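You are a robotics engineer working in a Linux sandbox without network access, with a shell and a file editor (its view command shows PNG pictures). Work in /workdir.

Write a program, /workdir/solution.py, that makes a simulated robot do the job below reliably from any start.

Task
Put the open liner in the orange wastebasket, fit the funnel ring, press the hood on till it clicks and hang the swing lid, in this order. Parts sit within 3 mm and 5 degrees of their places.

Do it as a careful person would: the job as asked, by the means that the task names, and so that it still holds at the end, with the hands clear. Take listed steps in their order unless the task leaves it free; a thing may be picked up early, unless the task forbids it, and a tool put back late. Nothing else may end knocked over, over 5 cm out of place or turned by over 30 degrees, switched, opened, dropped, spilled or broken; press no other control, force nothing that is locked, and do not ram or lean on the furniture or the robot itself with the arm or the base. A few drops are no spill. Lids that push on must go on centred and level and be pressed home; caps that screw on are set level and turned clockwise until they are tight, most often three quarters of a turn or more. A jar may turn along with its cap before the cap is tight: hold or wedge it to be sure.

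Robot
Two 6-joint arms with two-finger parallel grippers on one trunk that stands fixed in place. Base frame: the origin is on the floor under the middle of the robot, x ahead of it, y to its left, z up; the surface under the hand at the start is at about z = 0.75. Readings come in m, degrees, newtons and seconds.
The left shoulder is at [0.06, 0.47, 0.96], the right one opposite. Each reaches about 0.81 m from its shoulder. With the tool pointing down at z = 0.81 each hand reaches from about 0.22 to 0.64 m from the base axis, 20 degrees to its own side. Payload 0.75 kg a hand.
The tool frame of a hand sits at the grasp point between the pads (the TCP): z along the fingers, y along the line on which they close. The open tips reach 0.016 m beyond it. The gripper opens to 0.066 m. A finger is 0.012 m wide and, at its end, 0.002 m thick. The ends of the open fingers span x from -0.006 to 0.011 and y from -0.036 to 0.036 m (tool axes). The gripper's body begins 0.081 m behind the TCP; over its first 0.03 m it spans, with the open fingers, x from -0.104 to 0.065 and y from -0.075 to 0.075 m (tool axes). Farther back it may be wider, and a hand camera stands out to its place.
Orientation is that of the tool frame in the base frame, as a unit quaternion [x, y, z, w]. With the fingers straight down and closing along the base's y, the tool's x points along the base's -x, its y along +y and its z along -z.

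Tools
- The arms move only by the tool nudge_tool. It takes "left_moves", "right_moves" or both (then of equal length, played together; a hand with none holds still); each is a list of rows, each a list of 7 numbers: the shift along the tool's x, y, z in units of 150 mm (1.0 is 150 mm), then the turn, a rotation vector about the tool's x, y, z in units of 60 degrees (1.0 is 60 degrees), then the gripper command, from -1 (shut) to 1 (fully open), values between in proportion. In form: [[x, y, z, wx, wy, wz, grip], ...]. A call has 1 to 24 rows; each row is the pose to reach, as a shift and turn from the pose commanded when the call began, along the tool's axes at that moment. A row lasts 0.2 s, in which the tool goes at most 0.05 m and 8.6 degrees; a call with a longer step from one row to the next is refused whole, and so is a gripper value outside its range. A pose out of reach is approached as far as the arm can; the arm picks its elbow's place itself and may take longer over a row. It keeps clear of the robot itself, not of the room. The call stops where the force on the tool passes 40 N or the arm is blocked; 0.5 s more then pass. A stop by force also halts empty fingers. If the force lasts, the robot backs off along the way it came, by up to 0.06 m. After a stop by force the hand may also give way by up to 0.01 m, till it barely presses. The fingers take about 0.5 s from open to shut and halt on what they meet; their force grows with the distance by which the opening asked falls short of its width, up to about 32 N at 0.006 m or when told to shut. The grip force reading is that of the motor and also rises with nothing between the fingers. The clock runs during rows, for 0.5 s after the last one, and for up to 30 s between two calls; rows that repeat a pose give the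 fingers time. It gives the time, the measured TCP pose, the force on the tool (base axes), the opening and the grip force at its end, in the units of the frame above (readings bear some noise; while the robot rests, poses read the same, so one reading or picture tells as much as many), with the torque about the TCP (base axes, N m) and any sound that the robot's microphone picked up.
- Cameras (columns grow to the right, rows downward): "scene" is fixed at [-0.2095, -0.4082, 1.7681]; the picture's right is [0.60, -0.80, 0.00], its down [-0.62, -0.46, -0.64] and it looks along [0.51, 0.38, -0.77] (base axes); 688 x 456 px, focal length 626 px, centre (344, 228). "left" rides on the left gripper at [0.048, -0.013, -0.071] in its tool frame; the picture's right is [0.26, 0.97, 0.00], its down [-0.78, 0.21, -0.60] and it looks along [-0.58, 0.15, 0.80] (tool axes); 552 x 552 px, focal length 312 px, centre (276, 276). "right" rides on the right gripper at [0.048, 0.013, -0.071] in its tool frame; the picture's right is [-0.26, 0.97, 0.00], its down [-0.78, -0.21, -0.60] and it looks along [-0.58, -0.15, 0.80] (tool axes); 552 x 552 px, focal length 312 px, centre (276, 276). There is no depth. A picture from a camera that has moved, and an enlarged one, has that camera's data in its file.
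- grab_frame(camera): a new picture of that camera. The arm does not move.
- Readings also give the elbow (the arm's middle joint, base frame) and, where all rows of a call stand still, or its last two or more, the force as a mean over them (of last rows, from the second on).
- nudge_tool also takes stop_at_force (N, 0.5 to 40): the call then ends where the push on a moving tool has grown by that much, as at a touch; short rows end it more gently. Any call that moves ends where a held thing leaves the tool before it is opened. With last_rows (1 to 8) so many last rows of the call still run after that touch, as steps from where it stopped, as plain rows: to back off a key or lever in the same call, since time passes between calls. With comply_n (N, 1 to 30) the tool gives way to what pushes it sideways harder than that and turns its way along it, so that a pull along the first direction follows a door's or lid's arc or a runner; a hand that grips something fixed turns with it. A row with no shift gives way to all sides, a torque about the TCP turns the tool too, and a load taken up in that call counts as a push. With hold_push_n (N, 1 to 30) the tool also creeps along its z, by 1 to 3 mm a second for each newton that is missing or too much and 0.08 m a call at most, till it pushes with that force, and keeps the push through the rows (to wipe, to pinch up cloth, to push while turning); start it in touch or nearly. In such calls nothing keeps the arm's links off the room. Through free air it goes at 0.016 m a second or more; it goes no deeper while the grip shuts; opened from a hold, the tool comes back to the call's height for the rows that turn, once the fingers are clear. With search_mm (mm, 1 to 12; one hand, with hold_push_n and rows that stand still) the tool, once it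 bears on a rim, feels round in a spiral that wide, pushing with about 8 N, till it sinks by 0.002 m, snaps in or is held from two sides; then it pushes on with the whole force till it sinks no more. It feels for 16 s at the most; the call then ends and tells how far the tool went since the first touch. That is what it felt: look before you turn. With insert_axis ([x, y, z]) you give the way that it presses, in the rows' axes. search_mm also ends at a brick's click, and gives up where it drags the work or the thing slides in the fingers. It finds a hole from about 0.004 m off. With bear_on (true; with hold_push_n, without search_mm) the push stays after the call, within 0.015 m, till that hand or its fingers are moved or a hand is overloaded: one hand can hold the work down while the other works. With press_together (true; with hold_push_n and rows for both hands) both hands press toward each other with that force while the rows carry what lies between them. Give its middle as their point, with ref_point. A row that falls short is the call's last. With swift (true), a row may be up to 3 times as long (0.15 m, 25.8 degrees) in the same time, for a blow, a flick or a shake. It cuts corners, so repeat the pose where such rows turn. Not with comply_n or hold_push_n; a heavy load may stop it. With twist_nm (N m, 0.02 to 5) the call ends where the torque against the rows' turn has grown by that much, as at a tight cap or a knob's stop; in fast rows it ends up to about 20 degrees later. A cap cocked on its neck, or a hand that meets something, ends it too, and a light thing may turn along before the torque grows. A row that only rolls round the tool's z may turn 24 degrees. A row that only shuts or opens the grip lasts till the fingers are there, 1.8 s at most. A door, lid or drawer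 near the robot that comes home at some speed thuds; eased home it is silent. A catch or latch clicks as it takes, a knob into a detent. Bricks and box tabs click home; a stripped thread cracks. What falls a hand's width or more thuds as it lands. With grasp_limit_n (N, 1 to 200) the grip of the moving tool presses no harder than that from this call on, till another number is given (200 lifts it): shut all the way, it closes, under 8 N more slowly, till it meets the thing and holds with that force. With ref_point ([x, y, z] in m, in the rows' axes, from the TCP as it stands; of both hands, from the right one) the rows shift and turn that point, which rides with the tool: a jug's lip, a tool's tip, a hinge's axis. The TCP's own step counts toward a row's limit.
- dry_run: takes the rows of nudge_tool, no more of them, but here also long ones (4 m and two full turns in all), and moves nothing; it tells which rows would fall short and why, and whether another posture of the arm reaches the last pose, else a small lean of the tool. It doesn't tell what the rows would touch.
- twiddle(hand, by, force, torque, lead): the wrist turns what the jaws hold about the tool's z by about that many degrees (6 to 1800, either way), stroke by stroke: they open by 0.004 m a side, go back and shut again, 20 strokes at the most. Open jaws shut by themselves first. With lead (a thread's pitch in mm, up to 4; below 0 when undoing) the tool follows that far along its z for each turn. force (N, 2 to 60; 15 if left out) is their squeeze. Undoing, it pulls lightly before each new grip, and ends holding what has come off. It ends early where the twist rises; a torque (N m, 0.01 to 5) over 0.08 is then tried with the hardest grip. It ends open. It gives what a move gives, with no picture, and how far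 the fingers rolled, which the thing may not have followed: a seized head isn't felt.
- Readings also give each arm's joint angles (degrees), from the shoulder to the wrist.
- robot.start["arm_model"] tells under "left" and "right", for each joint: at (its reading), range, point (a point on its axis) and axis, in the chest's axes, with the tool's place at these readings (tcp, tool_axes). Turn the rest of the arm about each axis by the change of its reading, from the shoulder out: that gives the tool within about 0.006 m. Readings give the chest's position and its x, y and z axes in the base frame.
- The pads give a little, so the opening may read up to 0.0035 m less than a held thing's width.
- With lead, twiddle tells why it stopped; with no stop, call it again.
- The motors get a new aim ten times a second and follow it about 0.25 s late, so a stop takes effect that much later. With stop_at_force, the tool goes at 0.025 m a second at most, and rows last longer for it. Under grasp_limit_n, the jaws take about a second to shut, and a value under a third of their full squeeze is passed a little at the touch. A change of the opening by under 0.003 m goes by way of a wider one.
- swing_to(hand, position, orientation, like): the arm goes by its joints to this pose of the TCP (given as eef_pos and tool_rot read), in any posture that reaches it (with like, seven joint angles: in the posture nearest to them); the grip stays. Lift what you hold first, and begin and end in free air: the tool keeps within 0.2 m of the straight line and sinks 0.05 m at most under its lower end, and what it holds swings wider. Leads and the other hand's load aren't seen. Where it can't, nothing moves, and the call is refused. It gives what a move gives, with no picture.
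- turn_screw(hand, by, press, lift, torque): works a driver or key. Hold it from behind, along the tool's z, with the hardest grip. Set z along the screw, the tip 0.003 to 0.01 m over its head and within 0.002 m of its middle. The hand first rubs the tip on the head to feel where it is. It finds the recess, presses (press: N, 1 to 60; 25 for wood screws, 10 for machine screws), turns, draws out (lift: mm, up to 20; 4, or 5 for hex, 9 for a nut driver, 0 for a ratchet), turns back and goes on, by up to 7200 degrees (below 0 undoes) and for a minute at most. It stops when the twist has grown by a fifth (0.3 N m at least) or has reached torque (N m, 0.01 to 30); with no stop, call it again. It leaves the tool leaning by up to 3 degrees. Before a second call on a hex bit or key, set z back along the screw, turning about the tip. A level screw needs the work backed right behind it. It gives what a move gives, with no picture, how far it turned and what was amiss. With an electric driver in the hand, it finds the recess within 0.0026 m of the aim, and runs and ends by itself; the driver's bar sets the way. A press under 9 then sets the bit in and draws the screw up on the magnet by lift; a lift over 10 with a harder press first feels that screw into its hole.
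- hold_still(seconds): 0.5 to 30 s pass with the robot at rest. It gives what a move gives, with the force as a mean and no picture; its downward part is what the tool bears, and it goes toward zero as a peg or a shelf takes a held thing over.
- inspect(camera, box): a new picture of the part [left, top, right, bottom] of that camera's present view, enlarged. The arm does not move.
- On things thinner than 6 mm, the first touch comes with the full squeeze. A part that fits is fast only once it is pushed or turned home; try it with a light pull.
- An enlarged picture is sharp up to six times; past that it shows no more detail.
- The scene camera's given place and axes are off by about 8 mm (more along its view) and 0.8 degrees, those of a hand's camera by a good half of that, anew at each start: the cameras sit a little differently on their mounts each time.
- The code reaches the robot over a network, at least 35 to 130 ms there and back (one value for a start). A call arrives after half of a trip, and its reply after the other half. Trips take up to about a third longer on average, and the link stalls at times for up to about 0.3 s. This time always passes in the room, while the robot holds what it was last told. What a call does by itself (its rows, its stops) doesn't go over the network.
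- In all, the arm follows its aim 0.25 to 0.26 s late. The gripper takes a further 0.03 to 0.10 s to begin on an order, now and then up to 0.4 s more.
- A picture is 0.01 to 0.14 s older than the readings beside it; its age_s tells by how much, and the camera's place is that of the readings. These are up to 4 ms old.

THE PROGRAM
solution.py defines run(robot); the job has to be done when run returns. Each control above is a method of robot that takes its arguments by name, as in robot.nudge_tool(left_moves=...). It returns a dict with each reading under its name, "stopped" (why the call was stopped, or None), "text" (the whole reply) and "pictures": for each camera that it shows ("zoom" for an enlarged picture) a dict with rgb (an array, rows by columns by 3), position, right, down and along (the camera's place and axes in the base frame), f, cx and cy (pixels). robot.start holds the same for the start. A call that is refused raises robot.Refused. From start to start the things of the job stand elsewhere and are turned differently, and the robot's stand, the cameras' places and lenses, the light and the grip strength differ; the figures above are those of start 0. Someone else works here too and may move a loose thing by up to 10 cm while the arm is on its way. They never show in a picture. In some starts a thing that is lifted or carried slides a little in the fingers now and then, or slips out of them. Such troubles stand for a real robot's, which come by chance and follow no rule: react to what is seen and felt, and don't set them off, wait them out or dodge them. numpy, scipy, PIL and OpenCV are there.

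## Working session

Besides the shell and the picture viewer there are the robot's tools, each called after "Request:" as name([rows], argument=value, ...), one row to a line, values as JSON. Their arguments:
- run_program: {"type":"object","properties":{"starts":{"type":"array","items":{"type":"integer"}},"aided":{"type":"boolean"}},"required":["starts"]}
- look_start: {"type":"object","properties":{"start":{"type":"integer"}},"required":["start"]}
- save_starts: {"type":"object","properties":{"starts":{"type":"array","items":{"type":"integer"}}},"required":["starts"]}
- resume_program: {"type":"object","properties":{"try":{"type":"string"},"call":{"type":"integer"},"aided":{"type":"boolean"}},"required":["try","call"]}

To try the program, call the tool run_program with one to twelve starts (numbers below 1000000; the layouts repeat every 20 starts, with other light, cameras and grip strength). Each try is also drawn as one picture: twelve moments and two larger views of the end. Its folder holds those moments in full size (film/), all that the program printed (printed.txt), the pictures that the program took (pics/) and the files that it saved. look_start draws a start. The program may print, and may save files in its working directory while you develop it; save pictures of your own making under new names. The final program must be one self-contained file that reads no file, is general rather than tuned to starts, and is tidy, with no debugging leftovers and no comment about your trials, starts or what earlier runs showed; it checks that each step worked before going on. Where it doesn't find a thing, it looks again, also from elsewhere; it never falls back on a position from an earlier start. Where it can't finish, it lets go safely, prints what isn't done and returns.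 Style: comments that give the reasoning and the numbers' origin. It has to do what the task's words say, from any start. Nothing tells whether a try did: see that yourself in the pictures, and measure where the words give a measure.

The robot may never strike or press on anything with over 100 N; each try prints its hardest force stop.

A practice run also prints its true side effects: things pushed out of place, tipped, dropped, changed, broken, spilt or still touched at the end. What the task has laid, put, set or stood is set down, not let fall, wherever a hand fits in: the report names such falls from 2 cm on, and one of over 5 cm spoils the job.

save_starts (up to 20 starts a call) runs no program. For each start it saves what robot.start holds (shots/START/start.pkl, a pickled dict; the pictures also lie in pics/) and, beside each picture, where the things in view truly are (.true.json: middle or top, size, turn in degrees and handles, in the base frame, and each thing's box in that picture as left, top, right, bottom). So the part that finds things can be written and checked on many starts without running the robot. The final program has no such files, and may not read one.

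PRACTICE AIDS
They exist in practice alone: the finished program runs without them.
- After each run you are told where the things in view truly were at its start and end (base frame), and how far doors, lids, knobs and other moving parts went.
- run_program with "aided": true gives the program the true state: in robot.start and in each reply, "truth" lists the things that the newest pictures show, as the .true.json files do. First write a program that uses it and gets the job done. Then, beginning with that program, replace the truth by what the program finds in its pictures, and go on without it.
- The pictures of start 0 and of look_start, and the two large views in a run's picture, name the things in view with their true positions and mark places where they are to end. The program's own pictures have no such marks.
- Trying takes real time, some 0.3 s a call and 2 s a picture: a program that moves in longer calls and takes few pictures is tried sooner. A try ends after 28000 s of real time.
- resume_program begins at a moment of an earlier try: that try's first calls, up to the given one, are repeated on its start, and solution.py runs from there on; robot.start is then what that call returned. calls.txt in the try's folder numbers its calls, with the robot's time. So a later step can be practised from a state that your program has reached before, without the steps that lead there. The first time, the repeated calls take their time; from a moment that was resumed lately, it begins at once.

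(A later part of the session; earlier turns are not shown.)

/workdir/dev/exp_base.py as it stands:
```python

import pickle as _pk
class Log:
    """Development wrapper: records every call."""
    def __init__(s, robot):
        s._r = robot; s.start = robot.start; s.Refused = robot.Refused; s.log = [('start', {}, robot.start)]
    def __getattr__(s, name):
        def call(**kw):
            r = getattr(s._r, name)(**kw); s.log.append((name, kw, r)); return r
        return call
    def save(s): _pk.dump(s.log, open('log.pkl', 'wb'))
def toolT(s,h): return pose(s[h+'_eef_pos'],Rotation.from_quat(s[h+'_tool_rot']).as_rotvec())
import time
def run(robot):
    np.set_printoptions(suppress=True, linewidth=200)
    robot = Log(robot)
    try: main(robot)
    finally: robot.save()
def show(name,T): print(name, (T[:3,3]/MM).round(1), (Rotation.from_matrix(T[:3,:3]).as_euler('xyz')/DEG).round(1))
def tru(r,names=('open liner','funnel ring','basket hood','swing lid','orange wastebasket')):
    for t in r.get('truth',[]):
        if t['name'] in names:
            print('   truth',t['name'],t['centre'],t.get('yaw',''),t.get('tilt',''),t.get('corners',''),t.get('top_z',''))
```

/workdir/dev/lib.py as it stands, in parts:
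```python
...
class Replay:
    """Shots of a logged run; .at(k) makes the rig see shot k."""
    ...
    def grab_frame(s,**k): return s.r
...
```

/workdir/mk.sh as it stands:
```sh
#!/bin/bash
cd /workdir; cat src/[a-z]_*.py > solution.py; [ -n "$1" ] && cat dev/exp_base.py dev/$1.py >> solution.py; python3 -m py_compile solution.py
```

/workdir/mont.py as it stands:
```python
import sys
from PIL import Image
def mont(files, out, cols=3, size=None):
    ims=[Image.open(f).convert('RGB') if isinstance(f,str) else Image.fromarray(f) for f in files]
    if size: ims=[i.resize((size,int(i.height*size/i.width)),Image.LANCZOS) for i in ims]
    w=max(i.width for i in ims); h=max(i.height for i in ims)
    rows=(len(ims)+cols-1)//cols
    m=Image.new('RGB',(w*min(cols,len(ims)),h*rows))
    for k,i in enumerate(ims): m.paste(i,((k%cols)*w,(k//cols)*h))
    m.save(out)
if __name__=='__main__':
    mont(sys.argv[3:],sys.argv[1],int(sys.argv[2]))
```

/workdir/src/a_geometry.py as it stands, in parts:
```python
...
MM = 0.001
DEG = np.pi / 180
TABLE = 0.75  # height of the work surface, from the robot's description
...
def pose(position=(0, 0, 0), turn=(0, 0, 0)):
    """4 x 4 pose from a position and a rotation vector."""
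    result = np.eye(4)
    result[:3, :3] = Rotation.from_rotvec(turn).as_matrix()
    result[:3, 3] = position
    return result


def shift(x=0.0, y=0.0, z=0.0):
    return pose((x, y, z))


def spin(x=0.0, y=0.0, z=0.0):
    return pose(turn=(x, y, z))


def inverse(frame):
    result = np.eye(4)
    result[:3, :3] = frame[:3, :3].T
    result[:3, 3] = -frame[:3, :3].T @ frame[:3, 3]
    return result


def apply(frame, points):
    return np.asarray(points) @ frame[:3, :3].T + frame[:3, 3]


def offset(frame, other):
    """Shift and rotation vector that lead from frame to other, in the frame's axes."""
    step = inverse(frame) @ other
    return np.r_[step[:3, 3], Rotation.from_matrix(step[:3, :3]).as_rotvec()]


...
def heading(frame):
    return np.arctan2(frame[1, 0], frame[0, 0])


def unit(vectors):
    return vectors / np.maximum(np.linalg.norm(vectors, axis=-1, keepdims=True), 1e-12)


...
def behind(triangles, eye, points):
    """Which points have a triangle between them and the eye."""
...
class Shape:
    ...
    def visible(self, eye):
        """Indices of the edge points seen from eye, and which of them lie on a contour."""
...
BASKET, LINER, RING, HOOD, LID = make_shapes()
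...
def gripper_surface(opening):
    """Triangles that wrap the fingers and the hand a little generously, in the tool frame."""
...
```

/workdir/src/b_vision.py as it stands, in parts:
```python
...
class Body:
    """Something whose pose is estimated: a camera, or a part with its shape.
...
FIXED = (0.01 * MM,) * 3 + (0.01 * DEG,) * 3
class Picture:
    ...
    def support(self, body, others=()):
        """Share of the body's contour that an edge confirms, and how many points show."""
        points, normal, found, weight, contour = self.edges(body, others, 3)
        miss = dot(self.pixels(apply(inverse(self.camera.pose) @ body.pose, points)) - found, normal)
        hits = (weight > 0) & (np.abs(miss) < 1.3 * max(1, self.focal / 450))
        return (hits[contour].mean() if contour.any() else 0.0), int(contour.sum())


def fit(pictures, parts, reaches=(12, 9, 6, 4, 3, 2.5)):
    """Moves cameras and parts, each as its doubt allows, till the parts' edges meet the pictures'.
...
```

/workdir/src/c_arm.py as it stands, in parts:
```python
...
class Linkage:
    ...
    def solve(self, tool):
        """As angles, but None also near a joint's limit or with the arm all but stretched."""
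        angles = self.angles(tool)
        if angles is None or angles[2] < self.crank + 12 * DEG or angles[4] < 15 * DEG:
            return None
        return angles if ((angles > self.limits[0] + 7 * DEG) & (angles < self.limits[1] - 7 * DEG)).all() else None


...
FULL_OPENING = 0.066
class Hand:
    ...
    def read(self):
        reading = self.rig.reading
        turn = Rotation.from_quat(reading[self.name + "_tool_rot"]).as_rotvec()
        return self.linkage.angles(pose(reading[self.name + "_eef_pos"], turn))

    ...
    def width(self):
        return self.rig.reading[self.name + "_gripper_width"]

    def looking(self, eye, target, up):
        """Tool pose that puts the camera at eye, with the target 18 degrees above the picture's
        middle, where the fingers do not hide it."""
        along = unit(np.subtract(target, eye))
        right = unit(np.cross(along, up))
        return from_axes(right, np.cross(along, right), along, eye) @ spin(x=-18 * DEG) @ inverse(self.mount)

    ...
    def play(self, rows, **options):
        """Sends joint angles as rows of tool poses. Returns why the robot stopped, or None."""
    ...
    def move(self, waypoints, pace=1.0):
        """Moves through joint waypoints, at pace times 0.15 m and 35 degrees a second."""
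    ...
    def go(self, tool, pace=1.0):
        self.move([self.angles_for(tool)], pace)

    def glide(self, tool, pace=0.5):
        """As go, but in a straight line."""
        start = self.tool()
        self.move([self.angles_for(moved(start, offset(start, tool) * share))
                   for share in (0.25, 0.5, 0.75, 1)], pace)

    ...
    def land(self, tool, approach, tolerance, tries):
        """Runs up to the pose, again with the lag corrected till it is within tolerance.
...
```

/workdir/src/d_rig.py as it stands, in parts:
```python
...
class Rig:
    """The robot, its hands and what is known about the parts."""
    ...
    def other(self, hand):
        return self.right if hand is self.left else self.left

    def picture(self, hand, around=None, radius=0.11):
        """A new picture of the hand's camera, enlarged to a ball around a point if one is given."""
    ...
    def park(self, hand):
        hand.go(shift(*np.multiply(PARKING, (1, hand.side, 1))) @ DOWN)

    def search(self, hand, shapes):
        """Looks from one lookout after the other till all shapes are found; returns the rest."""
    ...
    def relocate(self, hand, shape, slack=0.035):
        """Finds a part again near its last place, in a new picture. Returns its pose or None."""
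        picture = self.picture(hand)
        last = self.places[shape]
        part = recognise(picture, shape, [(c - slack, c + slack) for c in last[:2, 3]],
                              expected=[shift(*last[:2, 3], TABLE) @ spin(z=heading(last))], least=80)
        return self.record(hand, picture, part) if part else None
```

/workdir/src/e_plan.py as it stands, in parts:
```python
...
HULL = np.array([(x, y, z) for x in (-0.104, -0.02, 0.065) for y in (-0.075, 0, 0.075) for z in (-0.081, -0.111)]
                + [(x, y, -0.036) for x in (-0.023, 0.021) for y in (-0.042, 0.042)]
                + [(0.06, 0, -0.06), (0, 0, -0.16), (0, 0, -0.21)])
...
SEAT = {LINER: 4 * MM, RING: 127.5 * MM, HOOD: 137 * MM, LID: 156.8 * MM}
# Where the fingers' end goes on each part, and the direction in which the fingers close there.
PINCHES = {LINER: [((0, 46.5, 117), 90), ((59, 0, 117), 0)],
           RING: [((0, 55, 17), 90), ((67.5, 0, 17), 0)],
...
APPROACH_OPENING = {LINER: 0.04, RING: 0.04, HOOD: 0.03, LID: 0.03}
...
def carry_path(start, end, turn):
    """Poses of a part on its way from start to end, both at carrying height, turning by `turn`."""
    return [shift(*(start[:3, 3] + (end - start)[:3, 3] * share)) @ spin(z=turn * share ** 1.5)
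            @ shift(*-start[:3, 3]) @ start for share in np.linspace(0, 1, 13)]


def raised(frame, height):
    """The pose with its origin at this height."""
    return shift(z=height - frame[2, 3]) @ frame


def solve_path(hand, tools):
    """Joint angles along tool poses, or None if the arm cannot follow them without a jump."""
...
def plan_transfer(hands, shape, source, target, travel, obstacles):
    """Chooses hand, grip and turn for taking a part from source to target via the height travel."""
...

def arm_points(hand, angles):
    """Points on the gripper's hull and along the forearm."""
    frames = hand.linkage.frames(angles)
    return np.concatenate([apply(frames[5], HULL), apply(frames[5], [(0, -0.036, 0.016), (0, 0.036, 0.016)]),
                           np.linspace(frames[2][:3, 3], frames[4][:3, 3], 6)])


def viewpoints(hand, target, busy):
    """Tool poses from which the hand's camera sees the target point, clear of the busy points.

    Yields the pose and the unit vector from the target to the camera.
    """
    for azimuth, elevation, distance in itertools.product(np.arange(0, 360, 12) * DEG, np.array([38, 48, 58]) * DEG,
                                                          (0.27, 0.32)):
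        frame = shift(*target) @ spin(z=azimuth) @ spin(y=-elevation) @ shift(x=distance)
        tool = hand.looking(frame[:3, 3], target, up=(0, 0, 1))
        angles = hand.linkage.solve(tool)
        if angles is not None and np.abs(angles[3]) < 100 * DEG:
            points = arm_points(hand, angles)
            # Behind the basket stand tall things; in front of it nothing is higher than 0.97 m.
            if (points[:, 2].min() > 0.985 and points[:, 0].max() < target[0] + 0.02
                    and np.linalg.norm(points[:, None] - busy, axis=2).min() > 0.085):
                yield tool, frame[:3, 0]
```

View /workdir/v/m.png

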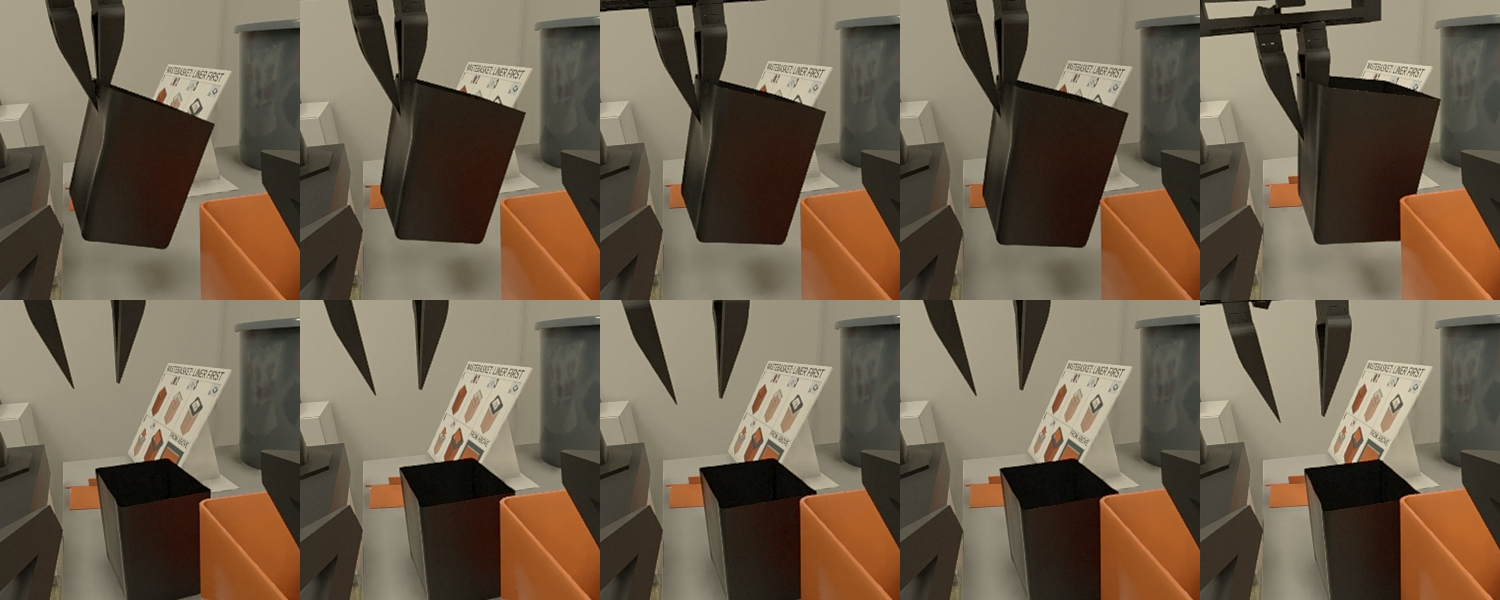

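```bash
cd /workdir; python3 - <<'EOF'
s=open('src/e_plan.py').read()
a=s.index("def arm_points")
s=s[:a]+'''def arm_points(hand, angles):
    """Points on the gripper's hull and along the forearm."""
    frames = hand.linkage.frames(angles)
    return np.concatenate([apply(frames[5], HULL), apply(frames[5], [(0, -0.036, 0.016), (0, 0.036, 0.016)]),
                           np.linspace(frames[2][:3, 3], frames[4][:3, 3], 6)])


def plan_view(hand, bodies, target, distances, elevations, busy, screens, other_eye):
    """The tool pose from which the hand's camera shows most of the bodies' contours.

    The hand keeps clear of the busy points; screens are triangles that hide things. A view at
    right angles to that from other_eye is preferred, since each camera judges depth poorly.
    """
    options = []
    for azimuth, elevation, distance, up in itertools.product(range(0, 360, 15), elevations, distances, (1, -1)):
        eye = (shift(*target) @ spin(z=azimuth * DEG) @ spin(y=-elevation * DEG) @ shift(x=distance))[:3, 3]
        tool = hand.looking(eye, target, (0, 0, up))
        angles = hand.linkage.solve(tool)
        if angles is None or abs(angles[3]) > 100 * DEG:
            continue
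        points = arm_points(hand, angles)
        room = np.linalg.norm(points[:, None] - busy, axis=2).min()
        # Behind the basket stand tall things; in front of it nothing is higher than 0.97 m.
        if points[:, 2].min() < 0.99 or points[:, 0].max() > target[0] + 0.02 or room < 0.075:
            continue
        hiding = np.concatenate([*screens, apply(tool, gripper_surface(FULL_OPENING))])
        shares = []
        for body in bodies:
            index, contour = body.shape.visible(apply(inverse(body.pose), eye))
            rim = apply(body.pose, body.shape.points[index[contour]][::4])
            seen = apply(inverse(tool @ hand.mount), rim)
            others = [apply(other.pose, other.shape.triangles) for other in bodies if other is not body]
            inside = (np.abs(seen[:, :2]) < 0.8 * seen[:, 2:]).all(1)
            shares.append((inside & ~behind(np.concatenate([hiding, *others]), eye, rim)).mean())
        square = np.linalg.norm(np.cross(unit(eye - target), unit(other_eye - target)))
        options.append((np.mean(np.log(np.add(shares, 0.05))) + 0.5 * square - 1.5 * distance
                        + 5 * min(room, 0.11) - 0.1 * abs(angles[3]), tool))
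    return max(options, key=lambda option: option[0])[1] if options else None
'''
s=s.replace("LINER: [((0, 46.5, 117), 90), ((59, 0, 117), 0)]","LINER: [((0, 46.5, 114), 90), ((59, 0, 114), 0)]")
open('src/e_plan.py','w').write(s)
EOF
cat > dev/exp6.py <<'EOF'
TRAVEL={LINER:.96,RING:.93,HOOD:.93,LID:.96}
HOVER={RING:.012,HOOD:.023,LID:.022}
def same_way(frame, like):
    return frame if frame[:3,0]@like[:3,0]>0 else frame@spin(z=np.pi)
def fmt(v): return '%s mm %s deg'%((v[:3]/MM).round(1),(v[3:]/DEG).round(1))
def measure(rig,hand,part,stack,in_hand,loose):
    obs=rig.other(hand); rig.reading=rig.robot.hold_still(seconds=.5)
    part.pose=hand.tool()@in_hand
    mid=apply(stack[0].pose,(0,0,.14))
    pics=[rig.picture(obs,around=None if part.shape is LINER else mid,radius=.125),rig.picture(hand)]
    pics[1].camera.doubt=np.array((.3*MM,)*3+(.1*DEG,)*3)
    part.doubt=np.array(loose)
    fit(pics,[part]+stack,(14,11,8,6,4,3,2.5))
    print('  support',[[('%.2f/%d'%p.support(b,[part]+stack)) for b in [part]+stack] for p in pics],'cam',fmt(offset(obs.tool()@obs.mount,pics[0].camera.pose)))
    return inverse(hand.tool())@part.pose
def transfer(rig,shape,mounted):
    robot=rig.robot
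    base=rig.places[BASKET]; base=shift(*base[:2,3],TABLE)@spin(z=heading(base))
    src=rig.places[shape]; src=shift(*src[:2,3],TABLE)@spin(z=heading(src)); travel=TRAVEL[shape]
    hand,grip,goal,turn,cost=plan_transfer(rig.hands,shape,src,base@shift(z=SEAT[shape]),travel,{k:v for k,v in rig.places.items() if k is not shape and k not in mounted})
    obs=rig.other(hand); print('==',shape.name,hand.name,round(cost,1),round(turn/DEG)); show('grip',grip)
    base=same_way(base,goal)
    path=solve_path(hand,[f@grip for f in carry_path(raised(src,travel),raised(goal,travel),turn)])
    hover=raised(goal,travel) if shape is LINER else shift(z=HOVER[shape])@goal
    stack=[Body(base@shift(z=SEAT.get(k,0)),(5*MM,)*3+(1.5*DEG,)*3,k) for k in [BASKET]+[m for m in mounted if m is not LINER]]
    busy=np.concatenate([arm_points(hand,a) for a in list(path[6:])+[hand.linkage.angles(goal@grip)]]+[apply(hand.linkage.tool(a)@inverse(grip),shape.points[::20]) for a in path[6:]])
    t=time.process_time()
    view=plan_view(obs,[Body(hover,FIXED,shape),stack[-1]],apply(base,(0,0,.17 if shape is LINER else .15)),(.36,.42) if shape is LINER else (.27,.32),(25,35) if shape is LINER else (35,45,55),busy,[apply(hover@grip,gripper_surface(.005))],(hover@grip@hand.mount)[:3,3])
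    show('view',view); print('plan view time',time.process_time()-t)
    obs.go(view)
    hand.opening=APPROACH_OPENING[shape]
    hand.go(raised(src,travel)@grip)
    for h in (.11,.05):
        hand.glide(shift(z=h)@src@grip)
        p=rig.relocate(hand,shape)
        if p is not None: src=same_way(p,src); show('seen',src)
        else: print('not seen')
    hand.land(src@grip,hand.approach(src@grip,(0,0,.01)),1.2*MM,2)
    print('landed',fmt(offset(src,hand.tool()@inverse(grip))))
    hand.grip(0); print('width',hand.width(), rig.reading[hand.name+'_grasp_force'])
    in_hand=inverse(grip)
    hand.glide(raised(src,travel)@grip)
    print('width',hand.width())
    hand.move(path-hand.error,.6)
    part=Body(None,FIXED,shape)
    if shape is LINER:
        pinch=apply(grip,(0,0,.008)); inward=-unit(pinch*(1,1,0)); axis=np.cross((0,0,1),inward)
        obsp=rig.picture(obs); cam=obsp.camera.pose; b0=stack[0].pose; best=None
        fit([obsp],stack); print('basket',obsp.support(stack[0])); cam=obsp.camera.pose; obsp.camera.doubt=np.array(FIXED)
        for tilt in (8,16,24,32):
            part=Body(hand.tool()@in_hand@shift(*pinch)@pose(turn=axis*tilt*DEG)@shift(*-pinch),(6*MM,)*3+(5*DEG,)*3,shape)
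            fit([obsp],[part]); s=obsp.support(part); print(tilt,s,fmt(offset(goal,part.pose)))
            if best is None or s[0]>best[0]: best=(s[0],part.pose)
        tru(robot.grab_frame(camera=obs.name),['open liner'])
        goal=stack[0].pose@shift(z=SEAT[LINER]); hang=best[1]
        tool=hand.tool(); foot=apply(hang,LINER.points[LINER.points[:,2]<1e-4])
        over=shift(*(goal[:3,3]-hang[:3,3])*(1,1,0))@tool
        inn=shift(z=goal[2,3]+.146-.018-foot[:,2].max())@over
        hand.glide(over); hand.glide(inn,.3); tru(robot.grab_frame(camera=obs.name),['open liner'])
        lean=shift(*pinch)@pose(turn=axis*10*DEG)@shift(*-pinch)
        hand.glide(raised(goal@grip,inn[2,3]-.012),.2); tru(robot.grab_frame(camera=obs.name),['open liner'])
        hand.glide(shift(z=.04)@goal@lean@grip,.3); tru(robot.grab_frame(camera=obs.name),['open liner'])
        hand.land(goal@lean@grip,hand.approach(goal@lean@grip,(0,0,.01)),2*MM,1); tru(robot.grab_frame(camera=obs.name),['open liner'])
        print('landed',fmt(offset(goal,hand.tool()@inverse(lean@grip))))
        hand.grip(.01); hand.glide(shift(z=.1)@goal@lean@grip,.3)
    else:
        hand.glide(shift(z=.01)@hover@grip)
        approach=hand.approach(hover@grip,(0,0,.01)); loose=(3*MM,)*3+(3*DEG,)*3
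        for k in range(5):
            new=measure(rig,hand,part,stack,in_hand,loose); print('  in hand',fmt(offset(inverse(grip),new))); in_hand=new
            ref=stack[-1]; goal=ref.pose@shift(z=SEAT[shape]-SEAT.get(ref.shape,0)); miss=offset(goal,part.pose)
            print('  miss',fmt(miss),'stack',[fmt(offset(stack[0].pose,b.pose)) for b in stack[1:]])
            if k and np.abs(miss[:2]).max()<.5*MM and abs(miss[5])<.4*DEG: break
            hand.land(goal@shift(z=HOVER[shape])@inverse(in_hand),approach,.6*MM,3)
        tru(rig.reading)
        start=hand.read()+hand.error; lag=hand.aim-start; t0=hand.tool(); depth=offset(goal,part.pose)[2]
        for d in (depth*.5,depth+.001):
            rows=[hand.linkage.angles(shift(*(-goal[:3,2]*x))@t0)+lag for x in np.linspace(d-depth*.5,d,6)[1:]]
            print(hand.play(rows),'  down',fmt(offset(goal,hand.tool()@in_hand)),rig.reading[hand.name+'_contact_force'])
        in_hand=measure(rig,hand,part,stack,in_hand,loose); print('  seat',fmt(offset(stack[-1].pose@shift(z=SEAT[shape]-SEAT.get(stack[-1].shape,0)),part.pose)))
        hand.grip(hand.width()+.012); print(rig.reading['text'][-200:])
        hand.glide(shift(z=.07)@hand.tool(),.3)
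    hand.grip(.066)
    rig.reading=robot.hold_still(seconds=.5)
    part=Body(goal,(4*MM,)*3+(3*DEG,)*3,shape)
    pics=[rig.picture(obs,around=apply(stack[0].pose,(0,0,.14)),radius=.125),rig.picture(hand)]
    fit(pics,[part]+stack,(14,11,8,6,4,3,2.5))
    print('  final',fmt(offset(stack[0].pose@shift(z=SEAT[shape]),part.pose)),[[('%.2f/%d'%p.support(b,[part]+stack)) for b in [part]+stack] for p in pics])
    rig.places[BASKET]=stack[0].pose
    hand.grip(.066); tru(rig.reading)
    hand.glide(raised(hand.tool(),max(1.03,hand.tool()[2,3])))
    rig.park(hand); rig.park(obs)
def main(robot):
    rig = Rig(robot)
    rig.park(rig.right)
    print(rig.search(rig.left,[BASKET,LINER,LID]))
    rig.park(rig.left)
    print(rig.search(rig.right,[BASKET,RING,HOOD]))
    rig.park(rig.right)
    for k,n in rig.spot_of.items(): rig.places[k]=shift(*rig.spots[n][:2],TABLE)@spin(z=rig.spots[n][2])
    mounted=[]
    for shape in (LINER,RING,HOOD,LID):
        transfer(rig,shape,mounted); mounted.append(shape)
EOF
./mk.sh exp6
```

```text
(no output)
```

Request:
run_program(starts=[0], aided=true)

```text
start 0: the program crashed; ended at 345 s after 208 calls; force stops 0; side effects: none; picture: runs/011_start0/film.png
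truly, at the start (base frame, m): open liner middle [0.32, 0.205, 0.808]; desk bin top [0.395, 0.02, 0.754], turned -90.0 degrees; funnel ring middle [0.328, -0.165, 0.762], turned 64.0 degrees; swing lid middle [0.278, 0.473, 0.772], turned -10.0 degrees; basket hood middle [0.351, -0.373, 0.778], turned -87.0 degrees; orange wastebasket middle [0.395, 0.02, 0.825], turned -90.0 degrees; paper cup middle [0.62, 0.12, 0.806], turned -90.0 degrees; spare bin bag middle [0.562, 0.276, 0.757]
truly, at the end (base frame, m): open liner middle [0.388, 0.014, 0.812]; funnel ring middle [0.409, -0.176, 0.762], turned 75.0 degrees; swing lid middle [0.395, 0.012, 0.931], turned -89.0 degrees; basket hood middle [0.395, 0.014, 0.916], turned 91.0 degrees; orange wastebasket middle [0.395, 0.014, 0.825], turned -89.0 degrees; paper cup middle [0.62, 0.12, 0.806], turned -90.0 degrees; spare bin bag middle [0.562, 0.276, 0.757]; cleaning cloth middle [0.7, -0.082, 0.753], its own corners [[0.562, 0.038, 0.753], [0.58, -0.218, 0.753], [0.837, -0.202, 0.754], [0.821, 0.056, 0.755]], 100% lying open; empty can middle [0.71, 0.21, 0.807], turned -90.0 degrees; lid middle [0.81, 0.13, 0.96], turned -90.0 degrees; sponge middle [0.6, -0.34, 0.766]; water bottle middle [0.81, 0.13, 0.856], turned -90.0 degrees
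truly, parts that move: spray bottle trigger turns from 0 (shut) to 20 (open) degrees: -0 at the start, -0 to -0 on the way, -0 at the end
'0.82/80', '1.00/25', '0.43/58', '0.82/44']] cam [-1.5 -0.1  5.9] mm [0.3 0.2 0.4] deg
  in hand [ 0.2  0.4 -1. ] mm [ 2.5 -5.6  0.8] deg
  miss [ 0.7 -3.8 21.5] mm [-2.7 -0.  -0. ] deg stack ['[ -6.7 -22.8 127.3] mm [-5.8  2.4  2.1] deg', '[ -0.5 -11.1 139.5] mm [ 5.8 -0.9  0.4] deg']
  support [['0.34/146', '0.86/106', '0.39/211', '0.62/248'], ['0.88/80', '0.00/0', '0.46/68', '0.72/81']] cam [-1.8 -8.1  7.8] mm [-0.3  0.6  0.9] deg
  in hand [-0.6 -0.4 -6.3] mm [ 0.1 -5.2  0.2] deg
  miss [ -0.2 -11.8  28.7] mm [ 2.1 -0.8 -0.6] deg stack ['[ -5.  -31.6 124.3] mm [-12.1   0.   -0.3] deg', '[ -0.1  -2.4 132.6] mm [ 0.5 -0.1  0.6] deg']
   truth open liner [0.389, 0.015, 0.814]   [[0.436, -0.043, 0.887], [0.434, 0.073, 0.887], [0.341, 0.072, 0.758], [0.343, -0.044, 0.757]] 0.89
   truth funnel ring [0.409, -0.176, 0.762] 75.0 0  
   truth swing lid [0.4, 0.012, 0.935] -89.0 2  
   truth basket hood [0.399, 0.014, 0.919] 91.0 2  
   truth orange wastebasket [0.396, 0.015, 0.827] -89.0 1  
None   down [ 1.  -1.2 21.4] mm [ 0.8 -0.9 -0.4] deg [6.0, -8.1, 11.1]
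None   down [ 2.3 -1.1 17.1] mm [ 1.5 -1.8 -0.5] deg [2.1, -3.4, 14.9]
  support [['0.56/149', '0.70/167', '0.42/246', '0.40/194'], ['0.86/79', '1.00/68', '0.49/61', '0.73/49']] cam [ 3.9  0.7 -2. ] mm [-0.9 -0.6 -0.3] deg
  seat [ 1.8 -8.7 21.2] mm [ 2.  -1.7 -0.9] deg
ght_elbow: [0.0709, -0.2771, 1.197]
left joints allow a turn about the tool's z of: [140.0, -210.0]
chest position: [0.0, -0.0001, 0.96]
chest axes: [[1.0, 0.0, 0.0], [0.0, 1.0, 0.0], [0.0, 0.0, 1.0]]
Traceback (most recent call last):
  File "solution.py", line 897, in run
    try: main(robot)
         ~~~~^^^^^^^
  File "solution.py", line 1006, in main
    transfer(rig,shape,mounted); mounted.append(shape)
    ~~~~~~~~^^^^^^^^^^^^^^^^^^^
  File "solution.py", line 985, in transfer
    hand.glide(shift(z=.07)@hand.tool(),.3)
    ~~~~~~~~~~^^^^^^^^^^^^^^^^^^^^^^^^^^^^^
  File "solution.py", line 612, in glide
    self.move([self.angles_for(moved(start, offset(start, tool) * share))
               ~~~~~~~~~~~~~~~^^^^^^^^^^^^^^^^^^^^^^^^^^^^^^^^^^^^^^^^^^^
  File "solution.py", line 575, in angles_for
    raise Trouble(f"a pose is out of the {self.name} hand's reach")
<run_path>.Trouble: a pose is out of the left hand's reach
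```

```bash
cd /workdir; cat runs/011_start0/printed.txt | cut -c1-220
```

```text
[]
[]
== liner left 1.0 -4
grip [ -8.3 -46.5 128. ] [180. -20.  -0.]
view [ 275.  -183.3 1054.2] [-165.    43.9  -99. ]
plan view time 0.2812184010000003
seen [320.2 210.1 754.2] [  0.    0.7 -87.2]
seen [319.6 210.  754.1] [  0.1   0.8 -87.3]
landed [ 1.  -0.7  0.3] mm [-0.2 -0.2 -0.2] deg
width 0.0015 32.3
width 0.0015
basket (np.float64(0.7736486486486487), 296)
8 (np.float64(0.4057971014492754), 207) [ -5.  -32.  195.1] mm [-14.2   5.3   1.1] deg
16 (np.float64(0.8309178743961353), 207) [ -1.3 -44.  192.2] mm [-21.4   1.7   3.6] deg
24 (np.float64(0.8252427184466019), 206) [ -1.2 -44.6 192.4] mm [-21.8   1.7   3.4] deg
32 (np.float64(0.2634146341463415), 205) [ -7.4 -71.6 199.2] mm [-35.8   3.4   0.7] deg
   truth open liner [0.374, 0.024, 0.999]   [[0.443, -0.031, 1.053], [0.441, 0.085, 1.052], [0.309, 0.08, 0.961], [0.313, -0.036, 0.961]] 1.086
   truth open liner [0.405, 0.021, 0.904]   [[0.48, -0.035, 0.947], [0.481, 0.081, 0.946], [0.337, 0.079, 0.877], [0.338, -0.037, 0.875]] 0.991
   truth open liner [0.391, 0.02, 0.9]   [[0.446, -0.038, 0.966], [0.448, 0.078, 0.966], [0.338, 0.078, 0.85], [0.338, -0.038, 0.848]] 0.981
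   truth open liner [0.392, 0.018, 0.842]   [[0.446, -0.041, 0.909], [0.445, 0.075, 0.912], [0.341, 0.077, 0.791], [0.341, -0.039, 0.789]] 0.922
   truth open liner [0.388, 0.019, 0.812]   [[0.432, -0.04, 0.886], [0.433, 0.078, 0.756], [0.341, 0.078, 0.819], [0.343, -0.038, 0.754]] 0.888
landed [1.6 1.9 3. ] mm [ 0.2 -0.3  0.1] deg
  final [-1.9 -7.5 -0. ] mm [-0.8  2.2  1.7] deg [['0.96/84', '0.95/281'], ['0.49/95', '0.99/73']]
   truth open liner [0.388, 0.02, 0.812]   [[0.433, -0.038, 0.754], [0.433, 0.078, 0.886], [0.342, 0.078, 0.755], [0.342, -0.038, 0.82]] 0.886
   truth funnel ring [0.328, -0.165, 0.762] 64.0 0  
   truth swing lid [0.278, 0.473, 0.772] -10.0 0  
   truth basket hood [0.351, -0.373, 0.778] -87.0 0  
   truth orange wastebasket [0.395, 0.02, 0.825] -90.0 0  
== funnel ring right 0.4 25
grip [-67.5   5.7  32.2] [180. -10. -90.]
view [ 326.4  152.8 1086.1] [172.3  25.4 102.9]
plan view time 0.26379844999999946
seen [ 330.  -167.3  749.9] [ 0.   0.1 64.3]
seen [ 330.7 -167.1  750.3] [-0.1 -0.1 64.3]
landed [-0.4  0.3 -0.5] mm [0.1 0.1 0.1] deg
width 0.0 24.6
width 0.0
  support [['0.21/432', '0.83/236'], ['0.48/105', '0.55/20']] cam [ 1.4 -5.8  2.5] mm [-0.6  0.3 -0.9] deg
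  in hand [-0.3  0.4 -1.5] mm [-3.3 -0.4  0.1] deg
  miss [ 1.2 -1.9 33.3] mm [-4.6 -1.7 -0.2] deg stack []
  support [['0.35/433', '0.77/205'], ['0.36/110', '1.00/8']] cam [ 1.9 -6.7  4.1] mm [-0.5  0.3 -0.8] deg
  in hand [-0.5 -1.9 -5.5] mm [-4.1  0.8 -0.2] deg
  miss [-0.5 -1.7  6.9] mm [-0.6  1.7 -0.5] deg stack []
  support [['0.35/434', '0.74/207'], ['0.39/121', '1.00/8']] cam [ 1.4 -7.5  4.4] mm [-0.5  0.5 -0.6] deg
  in hand [ -0.7  -4.7 -11.2] mm [-4.7  2.5 -1.2] deg
  miss [-0.8 -2.1  6.8] mm [-0.2  1.9 -0.7] deg stack []
  support [['0.36/435', '0.73/231'], ['0.44/129', '0.99/81']] cam [-1.3 -4.2  4.6] mm [-0.   0.9 -0.2] deg
  in hand [ -0.8  -7.2 -14. ] mm [-5.3  3.5 -1.8] deg
  miss [-0.4 -0.7 11.1] mm [-0.6  1.2 -0.7] deg stack []
  support [['0.37/444', '0.64/198'], ['0.40/138', '0.95/82']] cam [ 1.6 -4.5 -3.4] mm [-0.7  0.  -0.9] deg
  in hand [ -0.5  -7.7 -16.7] mm [-7.2  4.4 -1.4] deg
  miss [ 0.4 -5.3  5.8] mm [-2.8  0.7  0.5] deg stack []
   truth open liner [0.388, 0.02, 0.812]   [[0.433, -0.038, 0.754], [0.433, 0.078, 0.886], [0.342, 0.078, 0.755], [0.342, -0.038, 0.82]] 0.886
   truth funnel ring [0.409, -0.176, 0.762] 75.0 0  
   truth swing lid [0.278, 0.473, 0.772] -10.0 0  
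   truth basket hood [0.351, -0.373, 0.778] -87.0 0  
   truth orange wastebasket [0.395, 0.02, 0.825] -90.0 0  
None   down [-0.1 -0.4 10.4] mm [-0.1 -0.1  0. ] deg [0.6, 1.3, 3.3]
None   down [ 0.2 -1.2  6.7] mm [-0.2 -0.1 -0.1] deg [0.8, 1.4, 2.3]
  support [['0.38/443', '0.98/165'], ['0.27/142', '0.94/82']] cam [ 1.4 -6.6  3.1] mm [-0.6 -0.  -0.9] deg
  seat [ 2.3 -2.6  2.3] mm [-1.  -0.9  0.3] deg
ght_elbow: [0.2049, -0.292, 1.1621]
right joints allow a turn about the tool's z of: [300.0, -40.0]
chest position: [0.0, -0.0001, 0.96]
chest axes: [[1.0, 0.0, 0.0], [0.0, 1.0, 0.0], [0.0, 0.0, 1.0]]
  final [-0.4  1.  -6.8] mm [5.8 0.2 0.2] deg [['0.28/309', '0.97/263'], ['0.44/294', '0.94/213']]
   truth open liner [0.388, 0.02, 0.812]   [[0.433, -0.038, 0.754], [0.433, 0.078, 0.886], [0.342, 0.078, 0.755], [0.342, -0.038, 0.82]] 0.886
   truth funnel ring [0.409, -0.176, 0.762] 75.0 0  
   truth swing lid [0.278, 0.473, 0.772] -10.0 0  
   truth basket hood [0.351, -0.373, 0.778] -87.0 0  
   truth orange wastebasket [0.395, 0.02, 0.825] -90.0 0  
== hood right 1.8 -184
grip [-61.7  -3.   46. ] [180.   0.  90.]
view [ 323.3  152.1 1086.1] [172.3  25.4 102.9]
plan view time 0.36409114399999964
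seen [ 353.5 -373.1  753.6] [  0.1  -0.3 -87. ]
seen [ 353.5 -373.3  752.4] [ -0.8  -0.5 -86.9]
landed [ 0.6 -1.1 -1.2] mm [-0.3  0.2  0.1] deg
width 0.0045 32.1
width 0.0045
  support [['0.93/479', '0.97/143', '0.50/216'], ['0.96/74', '0.00/0', '0.12/100']] cam [-3.1 -1.6  7.4] mm [ 0.1  0.3 -0.1] deg
  in hand [-0.2  1.2 -0. ] mm [ 0.9  0.5 -0.3] deg
  miss [ 1.7 -0.3 31. ] mm [ 1.1 -0.7 -0.2] deg stack ['[ -1.   -0.3 129.8] mm [-0.2  2.   0.1] deg']
  support [['0.94/480', '0.99/136', '0.49/225'], ['0.99/75', '0.00/0', '0.14/93']] cam [-0.9 -2.7  7.9] mm [ 0.1  0.  -0.7] deg
  in hand [-0.3  1.6 -1.3] mm [ 1.4  0.6 -0.2] deg
  miss [-0.6 -2.  21.7] mm [ 0.5 -0.1 -0.1] deg stack ['[ -0.9   0.8 128. ] mm [-0.8  2.1  0.1] deg']
  support [['0.93/481', '0.98/133', '0.52/240'], ['0.95/74', '0.00/1', '0.19/94']] cam [0.4 0.2 8.4] mm [ 0.7 -0.2 -1.2] deg
  in hand [-0.3  2.  -1.5] mm [ 2.1  0.4 -0.2] deg
  miss [-0.3 -2.7 22.6] mm [ 0.5  0.3 -0.7] deg stack ['[ -1.    3.2 129.4] mm [-1.2  1.7  0.7] deg']
  support [['0.94/482', '0.87/157', '0.41/202'], ['0.94/72', '1.00/1', '0.17/96']] cam [-0.4 -0.2  6.9] mm [ 0.8 -0.5 -1.6] deg
  in hand [-0.1  5.1 -0.9] mm [ 2.6  0.5 -0.3] deg
  miss [ 2.4 -1.8 25.6] mm [-0.8  0.2  0.2] deg stack ['[ -1.7   7.1 128.4] mm [-1.1  1.9  0.5] deg']
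  support [['0.94/476', '0.89/162', '0.50/221'], ['0.99/72', '0.00/0', '0.33/93']] cam [-0.6 -0.3  7.2] mm [ 0.7 -0.5 -1.6] deg
  in hand [-0.2  5.1 -0.9] mm [ 2.5  0.5 -0.4] deg
  miss [ 0.3 -2.  21.6] mm [ 0.7  0.3 -0.3] deg stack ['[ -0.3  11.1 133.5] mm [-2.2  1.2  1.1] deg']
   truth open liner [0.388, 0.02, 0.812]   [[0.433, -0.038, 0.754], [0.433, 0.078, 0.886], [0.342, 0.078, 0.755], [0.342, -0.038, 0.82]] 0.886
   truth funnel ring [0.409, -0.176, 0.762] 75.0 0  
   truth swing lid [0.278, 0.473, 0.772] -10.0 0  
   truth basket hood [0.388, 0.015, 0.94] 91.0 1  
   truth orange wastebasket [0.395, 0.02, 0.825] -90.0 0  
None   down [-0.1 -0.5 15.1] mm [-0.2  0.1 -0.1] deg [8.8, 11.9, 0.2]
None   down [ 0.2 -1.  11. ] mm [-0.7 -0.5 -0. ] deg [5.9, 9.4, 5.2]
  support [['0.86/397', '0.37/135', '0.32/174'], ['0.90/73', '0.20/10', '0.28/83']] cam [-1.1  0.7  7.8] mm [ 0.5  0.1 -0.7] deg
  seat [ 1.9 -7.8 13.8] mm [-1.  -2.4  0.6] deg
ght_elbow: [0.2029, -0.285, 1.157]
right joints allow a turn about the tool's z of: [120.0, -220.0]
chest position: [0.0, -0.0001, 0.96]
chest axes: [[1.0, 0.0, 0.0], [0.0, 1.0, 0.0], [0.0, 0.0, 1.0]]
  final [ 5.2 15.2 13.6] mm [-2.   4.5 -1.4] deg [['0.38/452', '0.50/115', '0.29/133'], ['0.54/282', '1.00/6', '0.39/99']]
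   truth open liner [0.388, 0.02, 0.812]   [[0.433, -0.038, 0.754], [0.433, 0.078, 0.886], [0.342, 0.078, 0.755], [0.343, -0.038, 0.82]] 0.886
   truth funnel ring [0.409, -0.176, 0.762] 75.0 0  
   truth swing lid [0.278, 0.473, 0.772] -10.0 0  
   truth basket hood [0.384, 0.012, 0.927] 92.0 10  
   truth orange wastebasket [0.395, 0.02, 0.825] -90.0 0  
== swing lid left 4.6 -79
grip [ 0.2  0.  48.8] [180.  10. 180.]
view [ 207.7   18.6 1050.9] [-169.3   34.5 -161.7]
plan view time 0.16331975900000018
seen [276.2 474.4 750. ] [ -0.    0.2 -10.1]
seen [274.9 474.7 749.9] [  0.2  -0.  -10.3]
landed [ 0.5 -2.6  1.4] mm [-0.7 -0.1  0.7] deg
width 0.0048 32.2
width 0.0048
  support [['0.34/147', '0.55/67', '0.63/110', '0.38/291'], ['0.89/84', '0.00/0', '1.00/35', '0.88/67']] cam [ 1.1 -0.9 -0.1] mm [-0.  -0.6  0. ] deg
  in hand [-0.7  0.4 -3.3] mm [ 2.   0.4 -0. ] deg
  miss [-3.5  3.5 25.6] mm [ 1.3  0.  -0.1] deg stack ['[ -1.9 -12.  121.8] mm [-2.   1.2  0.3] deg', '[ -0.9  -4.8 135.4] mm [0.7 1.2 0.6] deg']
  support [['0.30/147', '0.60/112', '0.53/119', '0.40/288'], ['0.64/80', '0.45/47', '0.68/34', '0.66/91']] cam [-2.5 -1.6  5.8] mm [0.  0.9 0. ] deg
  in hand [-0.3  1.6 -2.7] mm [ 2.4 -1.2  2.2] deg
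  miss [ 0.   5.6 21.6] mm [-2.9 -3.5  1.6] deg stack ['[ -5.5 -13.2 117.8] mm [-3.9  3.8  3.8] deg', '[ -1.5  -5.7 134.6] mm [4.5 3.9 3.8] deg']
  support [['0.48/180', '0.81/118', '0.54/133', '0.70/221'], ['0.91/80', '1.00/2', '0.97/32', '0.73/56']] cam [ 1.8  2.9 -1.7] mm [-0.3 -0.1  0.5] deg
  in hand [-0.5  1.   1.5] mm [ 4.  -2.8  0.2] deg
  miss [ 1.2 -5.7 20.8] mm [-0.5 -0.5 -0.3] deg stack ['[ -4.5 -17.6 120.2] mm [-5.4  1.   1.3] deg', '[ -2.   -7.8 135.1] mm [5.4 1.3 1.5] deg']
  support [['0.31/147', '0.86/69', '0.40/178', '0.64/257'], ['0.82/80', '1.00/25', '0.43/58', '0.82/44']] cam [-1.5 -0.1  5.9] mm [0.3 0.2 0.4] deg
  in hand [ 0.2  0.4 -1. ] mm [ 2.5 -5.6  0.8] deg
  miss [ 0.7 -3.8 21.5] mm [-2.7 -0.  -0. ] deg stack ['[ -6.7 -22.8 127.3] mm [-5.8  2.4  2.1] deg', '[ -0.5 -11.1 139.5] mm [ 5.8 -0.9  0.4] deg']
  support [['0.34/146', '0.86/106', '0.39/211', '0.62/248'], ['0.88/80', '0.00/0', '0.46/68', '0.72/81']] cam [-1.8 -8.1  7.8] mm [-0.3  0.6  0.9] deg
  in hand [-0.6 -0.4 -6.3] mm [ 0.1 -5.2  0.2] deg
  miss [ -0.2 -11.8  28.7] mm [ 2.1 -0.8 -0.6] deg stack ['[ -5.  -31.6 124.3] mm [-12.1   0.   -0.3] deg', '[ -0.1  -2.4 132.6] mm [ 0.5 -0.1  0.6] deg']
   truth open liner [0.389, 0.015, 0.814]   [[0.436, -0.043, 0.887], [0.434, 0.073, 0.887], [0.341, 0.072, 0.758], [0.343, -0.044, 0.757]] 0.89
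   truth funnel ring [0.409, -0.176, 0.762] 75.0 0  
   truth swing lid [0.4, 0.012, 0.935] -89.0 2  
   truth basket hood [0.399, 0.014, 0.919] 91.0 2  
   truth orange wastebasket [0.396, 0.015, 0.827] -89.0 1  
None   down [ 1.  -1.2 21.4] mm [ 0.8 -0.9 -0.4] deg [6.0, -8.1, 11.1]
None   down [ 2.3 -1.1 17.1] mm [ 1.5 -1.8 -0.5] deg [2.1, -3.4, 14.9]
  support [['0.56/149', '0.70/167', '0.42/246', '0.40/194'], ['0.86/79', '1.00/68', '0.49/61', '0.73/49']] cam [ 3.9  0.7 -2. ] mm [-0.9 -0.6 -0.3] deg
  seat [ 1.8 -8.7 21.2] mm [ 2.  -1.7 -0.9] deg
ght_elbow: [0.0709, -0.2771, 1.197]
left joints allow a turn about the tool's z of: [140.0, -210.0]
chest position: [0.0, -0.0001, 0.96]
chest axes: [[1.0, 0.0, 0.0], [0.0, 1.0, 0.0], [0.0, 0.0, 1.0]]
Traceback (most recent call last):
  File "solution.py", line 897, in run
    try: main(robot)
         ~~~~^^^^^^^
  File "solution.py", line 1006, in main
    transfer(rig,shape,mounted); mounted.append(shape)
    ~~~~~~~~^^^^^^^^^^^^^^^^^^^
  File "solution.py", line 985, in transfer
    hand.glide(shift(z=.07)@hand.tool(),.3)
    ~~~~~~~~~~^^^^^^^^^^^^^^^^^^^^^^^^^^^^^
  File "solution.py", line 612, in glide
    self.move([self.angles_for(moved(start, offset(start, tool) * share))
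               ~~~~~~~~~~~~~~~^^^^^^^^^^^^^^^^^^^^^^^^^^^^^^^^^^^^^^^^^^^
  File "solution.py", line 575, in angles_for
    raise Trouble(f"a pose is out of the {self.name} hand's reach")
<run_path>.Trouble: a pose is out of the left hand's reach
```

```bash
cd /workdir/dev; python3 - <<'EOF'
from lib import *
R=Replay('011_start0')
print([(k,s[0],s[1][0]) for k,s in enumerate(R.shots)][14:24])
for i in range(48,72):
    n,kw,r=R.log[i]
    if 'right_eef_pos' in r: print(i,n,list(kw)[0],r['time_s'],r['right_eef_pos'],r['right_gripper_width'],r['right_grasp_force'],r['right_contact_force'],[ (t['centre'],t['yaw'],t['tilt']) for t in r.get('truth',[]) if t['name']=='funnel ring'],[k for k in r if 'sound' in k or 'heard' in k])
    else: print(i,n,kw['camera'],[ (t['centre'],t['yaw'],t['tilt']) for t in r.get('truth',[]) if t['name']=='funnel ring'])
import re
print(set(k for n,kw,r in R.log for k in r))
print(set(l for n,kw,r in R.log for l in r.get('text','').split('\n') if re.search('ound|click|thud|hear',l)))
mont([list(R.shots[k][2]['pictures'].values())[0]['rgb'] for k in (15,16,17,18,19,20)],'/workdir/v/m.png',3,size=450)
EOF
```

```text
[(14, 44, 'r'), (15, 45, 'l'), (16, 53, 'r'), (17, 55, 'r'), (18, 64, 'l'), (19, 65, 'r'), (20, 71, 'l'), (21, 72, 'r'), (22, 75, 'l'), (23, 76, 'r')]
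48 nudge_tool left_moves 91.1 [0.2737, -0.1837, 1.055] 0.066 0.1 [-0.4, -0.8, -1.5] [([0.328, -0.165, 0.762], 64.0, 0)] []
49 nudge_tool right_moves 94.3 [0.2369, -0.452, 1.1389] 0.066 0.0 [-0.2, -0.2, -3.7] [([0.328, -0.165, 0.762], 64.0, 0)] []
50 nudge_tool left_moves 97.8 [0.2365, -0.4525, 1.1399] 0.066 0.1 [0.2, 0.8, -3.8] [([0.328, -0.165, 0.762], 64.0, 0)] []
51 nudge_tool right_moves 103.0 [0.2994, -0.2209, 0.9694] 0.0399 0.0 [0.5, 0.4, 2.7] [([0.328, -0.165, 0.762], 64.0, 0)] []
52 nudge_tool right_moves 104.5 [0.3008, -0.2182, 0.8989] 0.0399 0.1 [1.3, -0.3, 2.7] [([0.328, -0.165, 0.762], 64.0, 0)] []
53 grab_frame right [([0.328, -0.165, 0.762], 64.0, 0)]
54 nudge_tool right_moves 106.8 [0.2985, -0.2223, 0.8371] 0.0399 0.0 [0.5, 1.9, 2.9] [([0.328, -0.165, 0.762], 64.0, 0)] []
55 grab_frame right [([0.328, -0.165, 0.762], 64.0, 0)]
56 nudge_tool right_moves 108.5 [0.3025, -0.2157, 0.7998] 0.0399 0.1 [1.1, 1.5, 2.6] [([0.409, -0.176, 0.762], 75.0, 0)] []
57 nudge_tool right_moves 110.9 [0.2987, -0.2261, 0.7841] 0.0399 0.1 [0.2, 1.0, 1.9] [([0.409, -0.176, 0.762], 75.0, 0)] []
58 nudge_tool right_moves 113.3 [0.2974, -0.2282, 0.7813] 0.0399 0.0 [0.4, 2.0, 3.5] [([0.409, -0.176, 0.762], 75.0, 0)] []
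59 nudge_tool right_moves 114.7 [0.2967, -0.2308, 0.7802] 0.0 24.6 [-2.8, -1.7, 2.2] [([0.409, -0.176, 0.762], 75.0, 0)] []
60 nudge_tool right_moves 117.9 [0.295, -0.2297, 0.9571] 0.0 24.7 [-0.4, -0.3, -3.8] [([0.409, -0.176, 0.762], 75.0, 0)] []
61 nudge_tool right_moves 121.0 [0.3961, -0.0531, 0.9624] 0.0 25.2 [-7.4, -9.6, -2.0] [([0.409, -0.176, 0.762], 75.0, 0)] []
62 nudge_tool right_moves 122.2 [0.3983, -0.0498, 0.9375] 0.0 25.5 [2.0, 0.4, 2.9] [([0.409, -0.176, 0.762], 75.0, 0)] []
63 hold_still seconds 123.2 [0.3977, -0.0496, 0.9361] 0.0 25.1 [0.1, -1.1, 2.1] [([0.409, -0.176, 0.762], 75.0, 0)] []
64 inspect left [([0.409, -0.176, 0.762], 75.0, 0)]
65 grab_frame right [([0.409, -0.176, 0.762], 75.0, 0)]
66 nudge_tool right_moves 124.7 [0.3877, -0.0439, 0.9388] 0.0 24.9 [-8.2, -10.3, -1.3] [([0.409, -0.176, 0.762], 75.0, 0)] []
67 nudge_tool right_moves 127.1 [0.3984, -0.0511, 0.9195] 0.0 25.0 [0.9, 0.1, 3.4] [([0.409, -0.176, 0.762], 75.0, 0)] []
68 nudge_tool right_moves 129.4 [0.3981, -0.0495, 0.9158] 0.0 24.9 [1.2, 2.9, 2.7] [([0.409, -0.176, 0.762], 75.0, 0)] []
69 nudge_tool right_moves 131.8 [0.3986, -0.0502, 0.9155] 0.0 25.0 [-2.7, -3.7, 0.8] [([0.409, -0.176, 0.762], 75.0, 0)] []
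70 hold_still seconds 132.9 [0.3986, -0.0503, 0.9153] 0.0 25.3 [-2.8, -1.8, 0.7] [([0.409, -0.176, 0.762], 75.0, 0)] []
71 inspect left [([0.409, -0.176, 0.762], 75.0, 0)]
{'taken', 'left_elbow', 'time_s', "right joints allow a turn about the tool's z of", "left joints allow a turn about the tool's z of", 'right_joint angles', '1.99 times; it has an f, cx and cy of its own', 'chest position', '2.01 times; it has an f, cx and cy of its own', '2.04 times; it has an f, cx and cy of its own', 'right_moment', 'right_elbow', 'left_grasp_force', 'right_tool_rot', 'truth', 'right_grasp_force', '2.23 times; it has an f, cx and cy of its own', 'left_joint angles', 'text', 'chest axes', 'left_eef_pos', '2.09 times; it has an f, cx and cy of its own', 'left_moment', '2.12 times; it has an f, cx and cy of its own', 'left_contact_force', 'right_gripper_width', 'right_contact_force', 'right_mean force', 'stopped', 'right_eef_pos', '2.03 times; it has an f, cx and cy of its own', 'heard', '2.00 times; it has an f, cx and cy of its own', 'left_tool_rot', 'pictures', 'left_gripper_width', 'left_mean force', 'arm_model', '2.11 times; it has an f, cx and cy of its own'}
{'heard: snap'}
```

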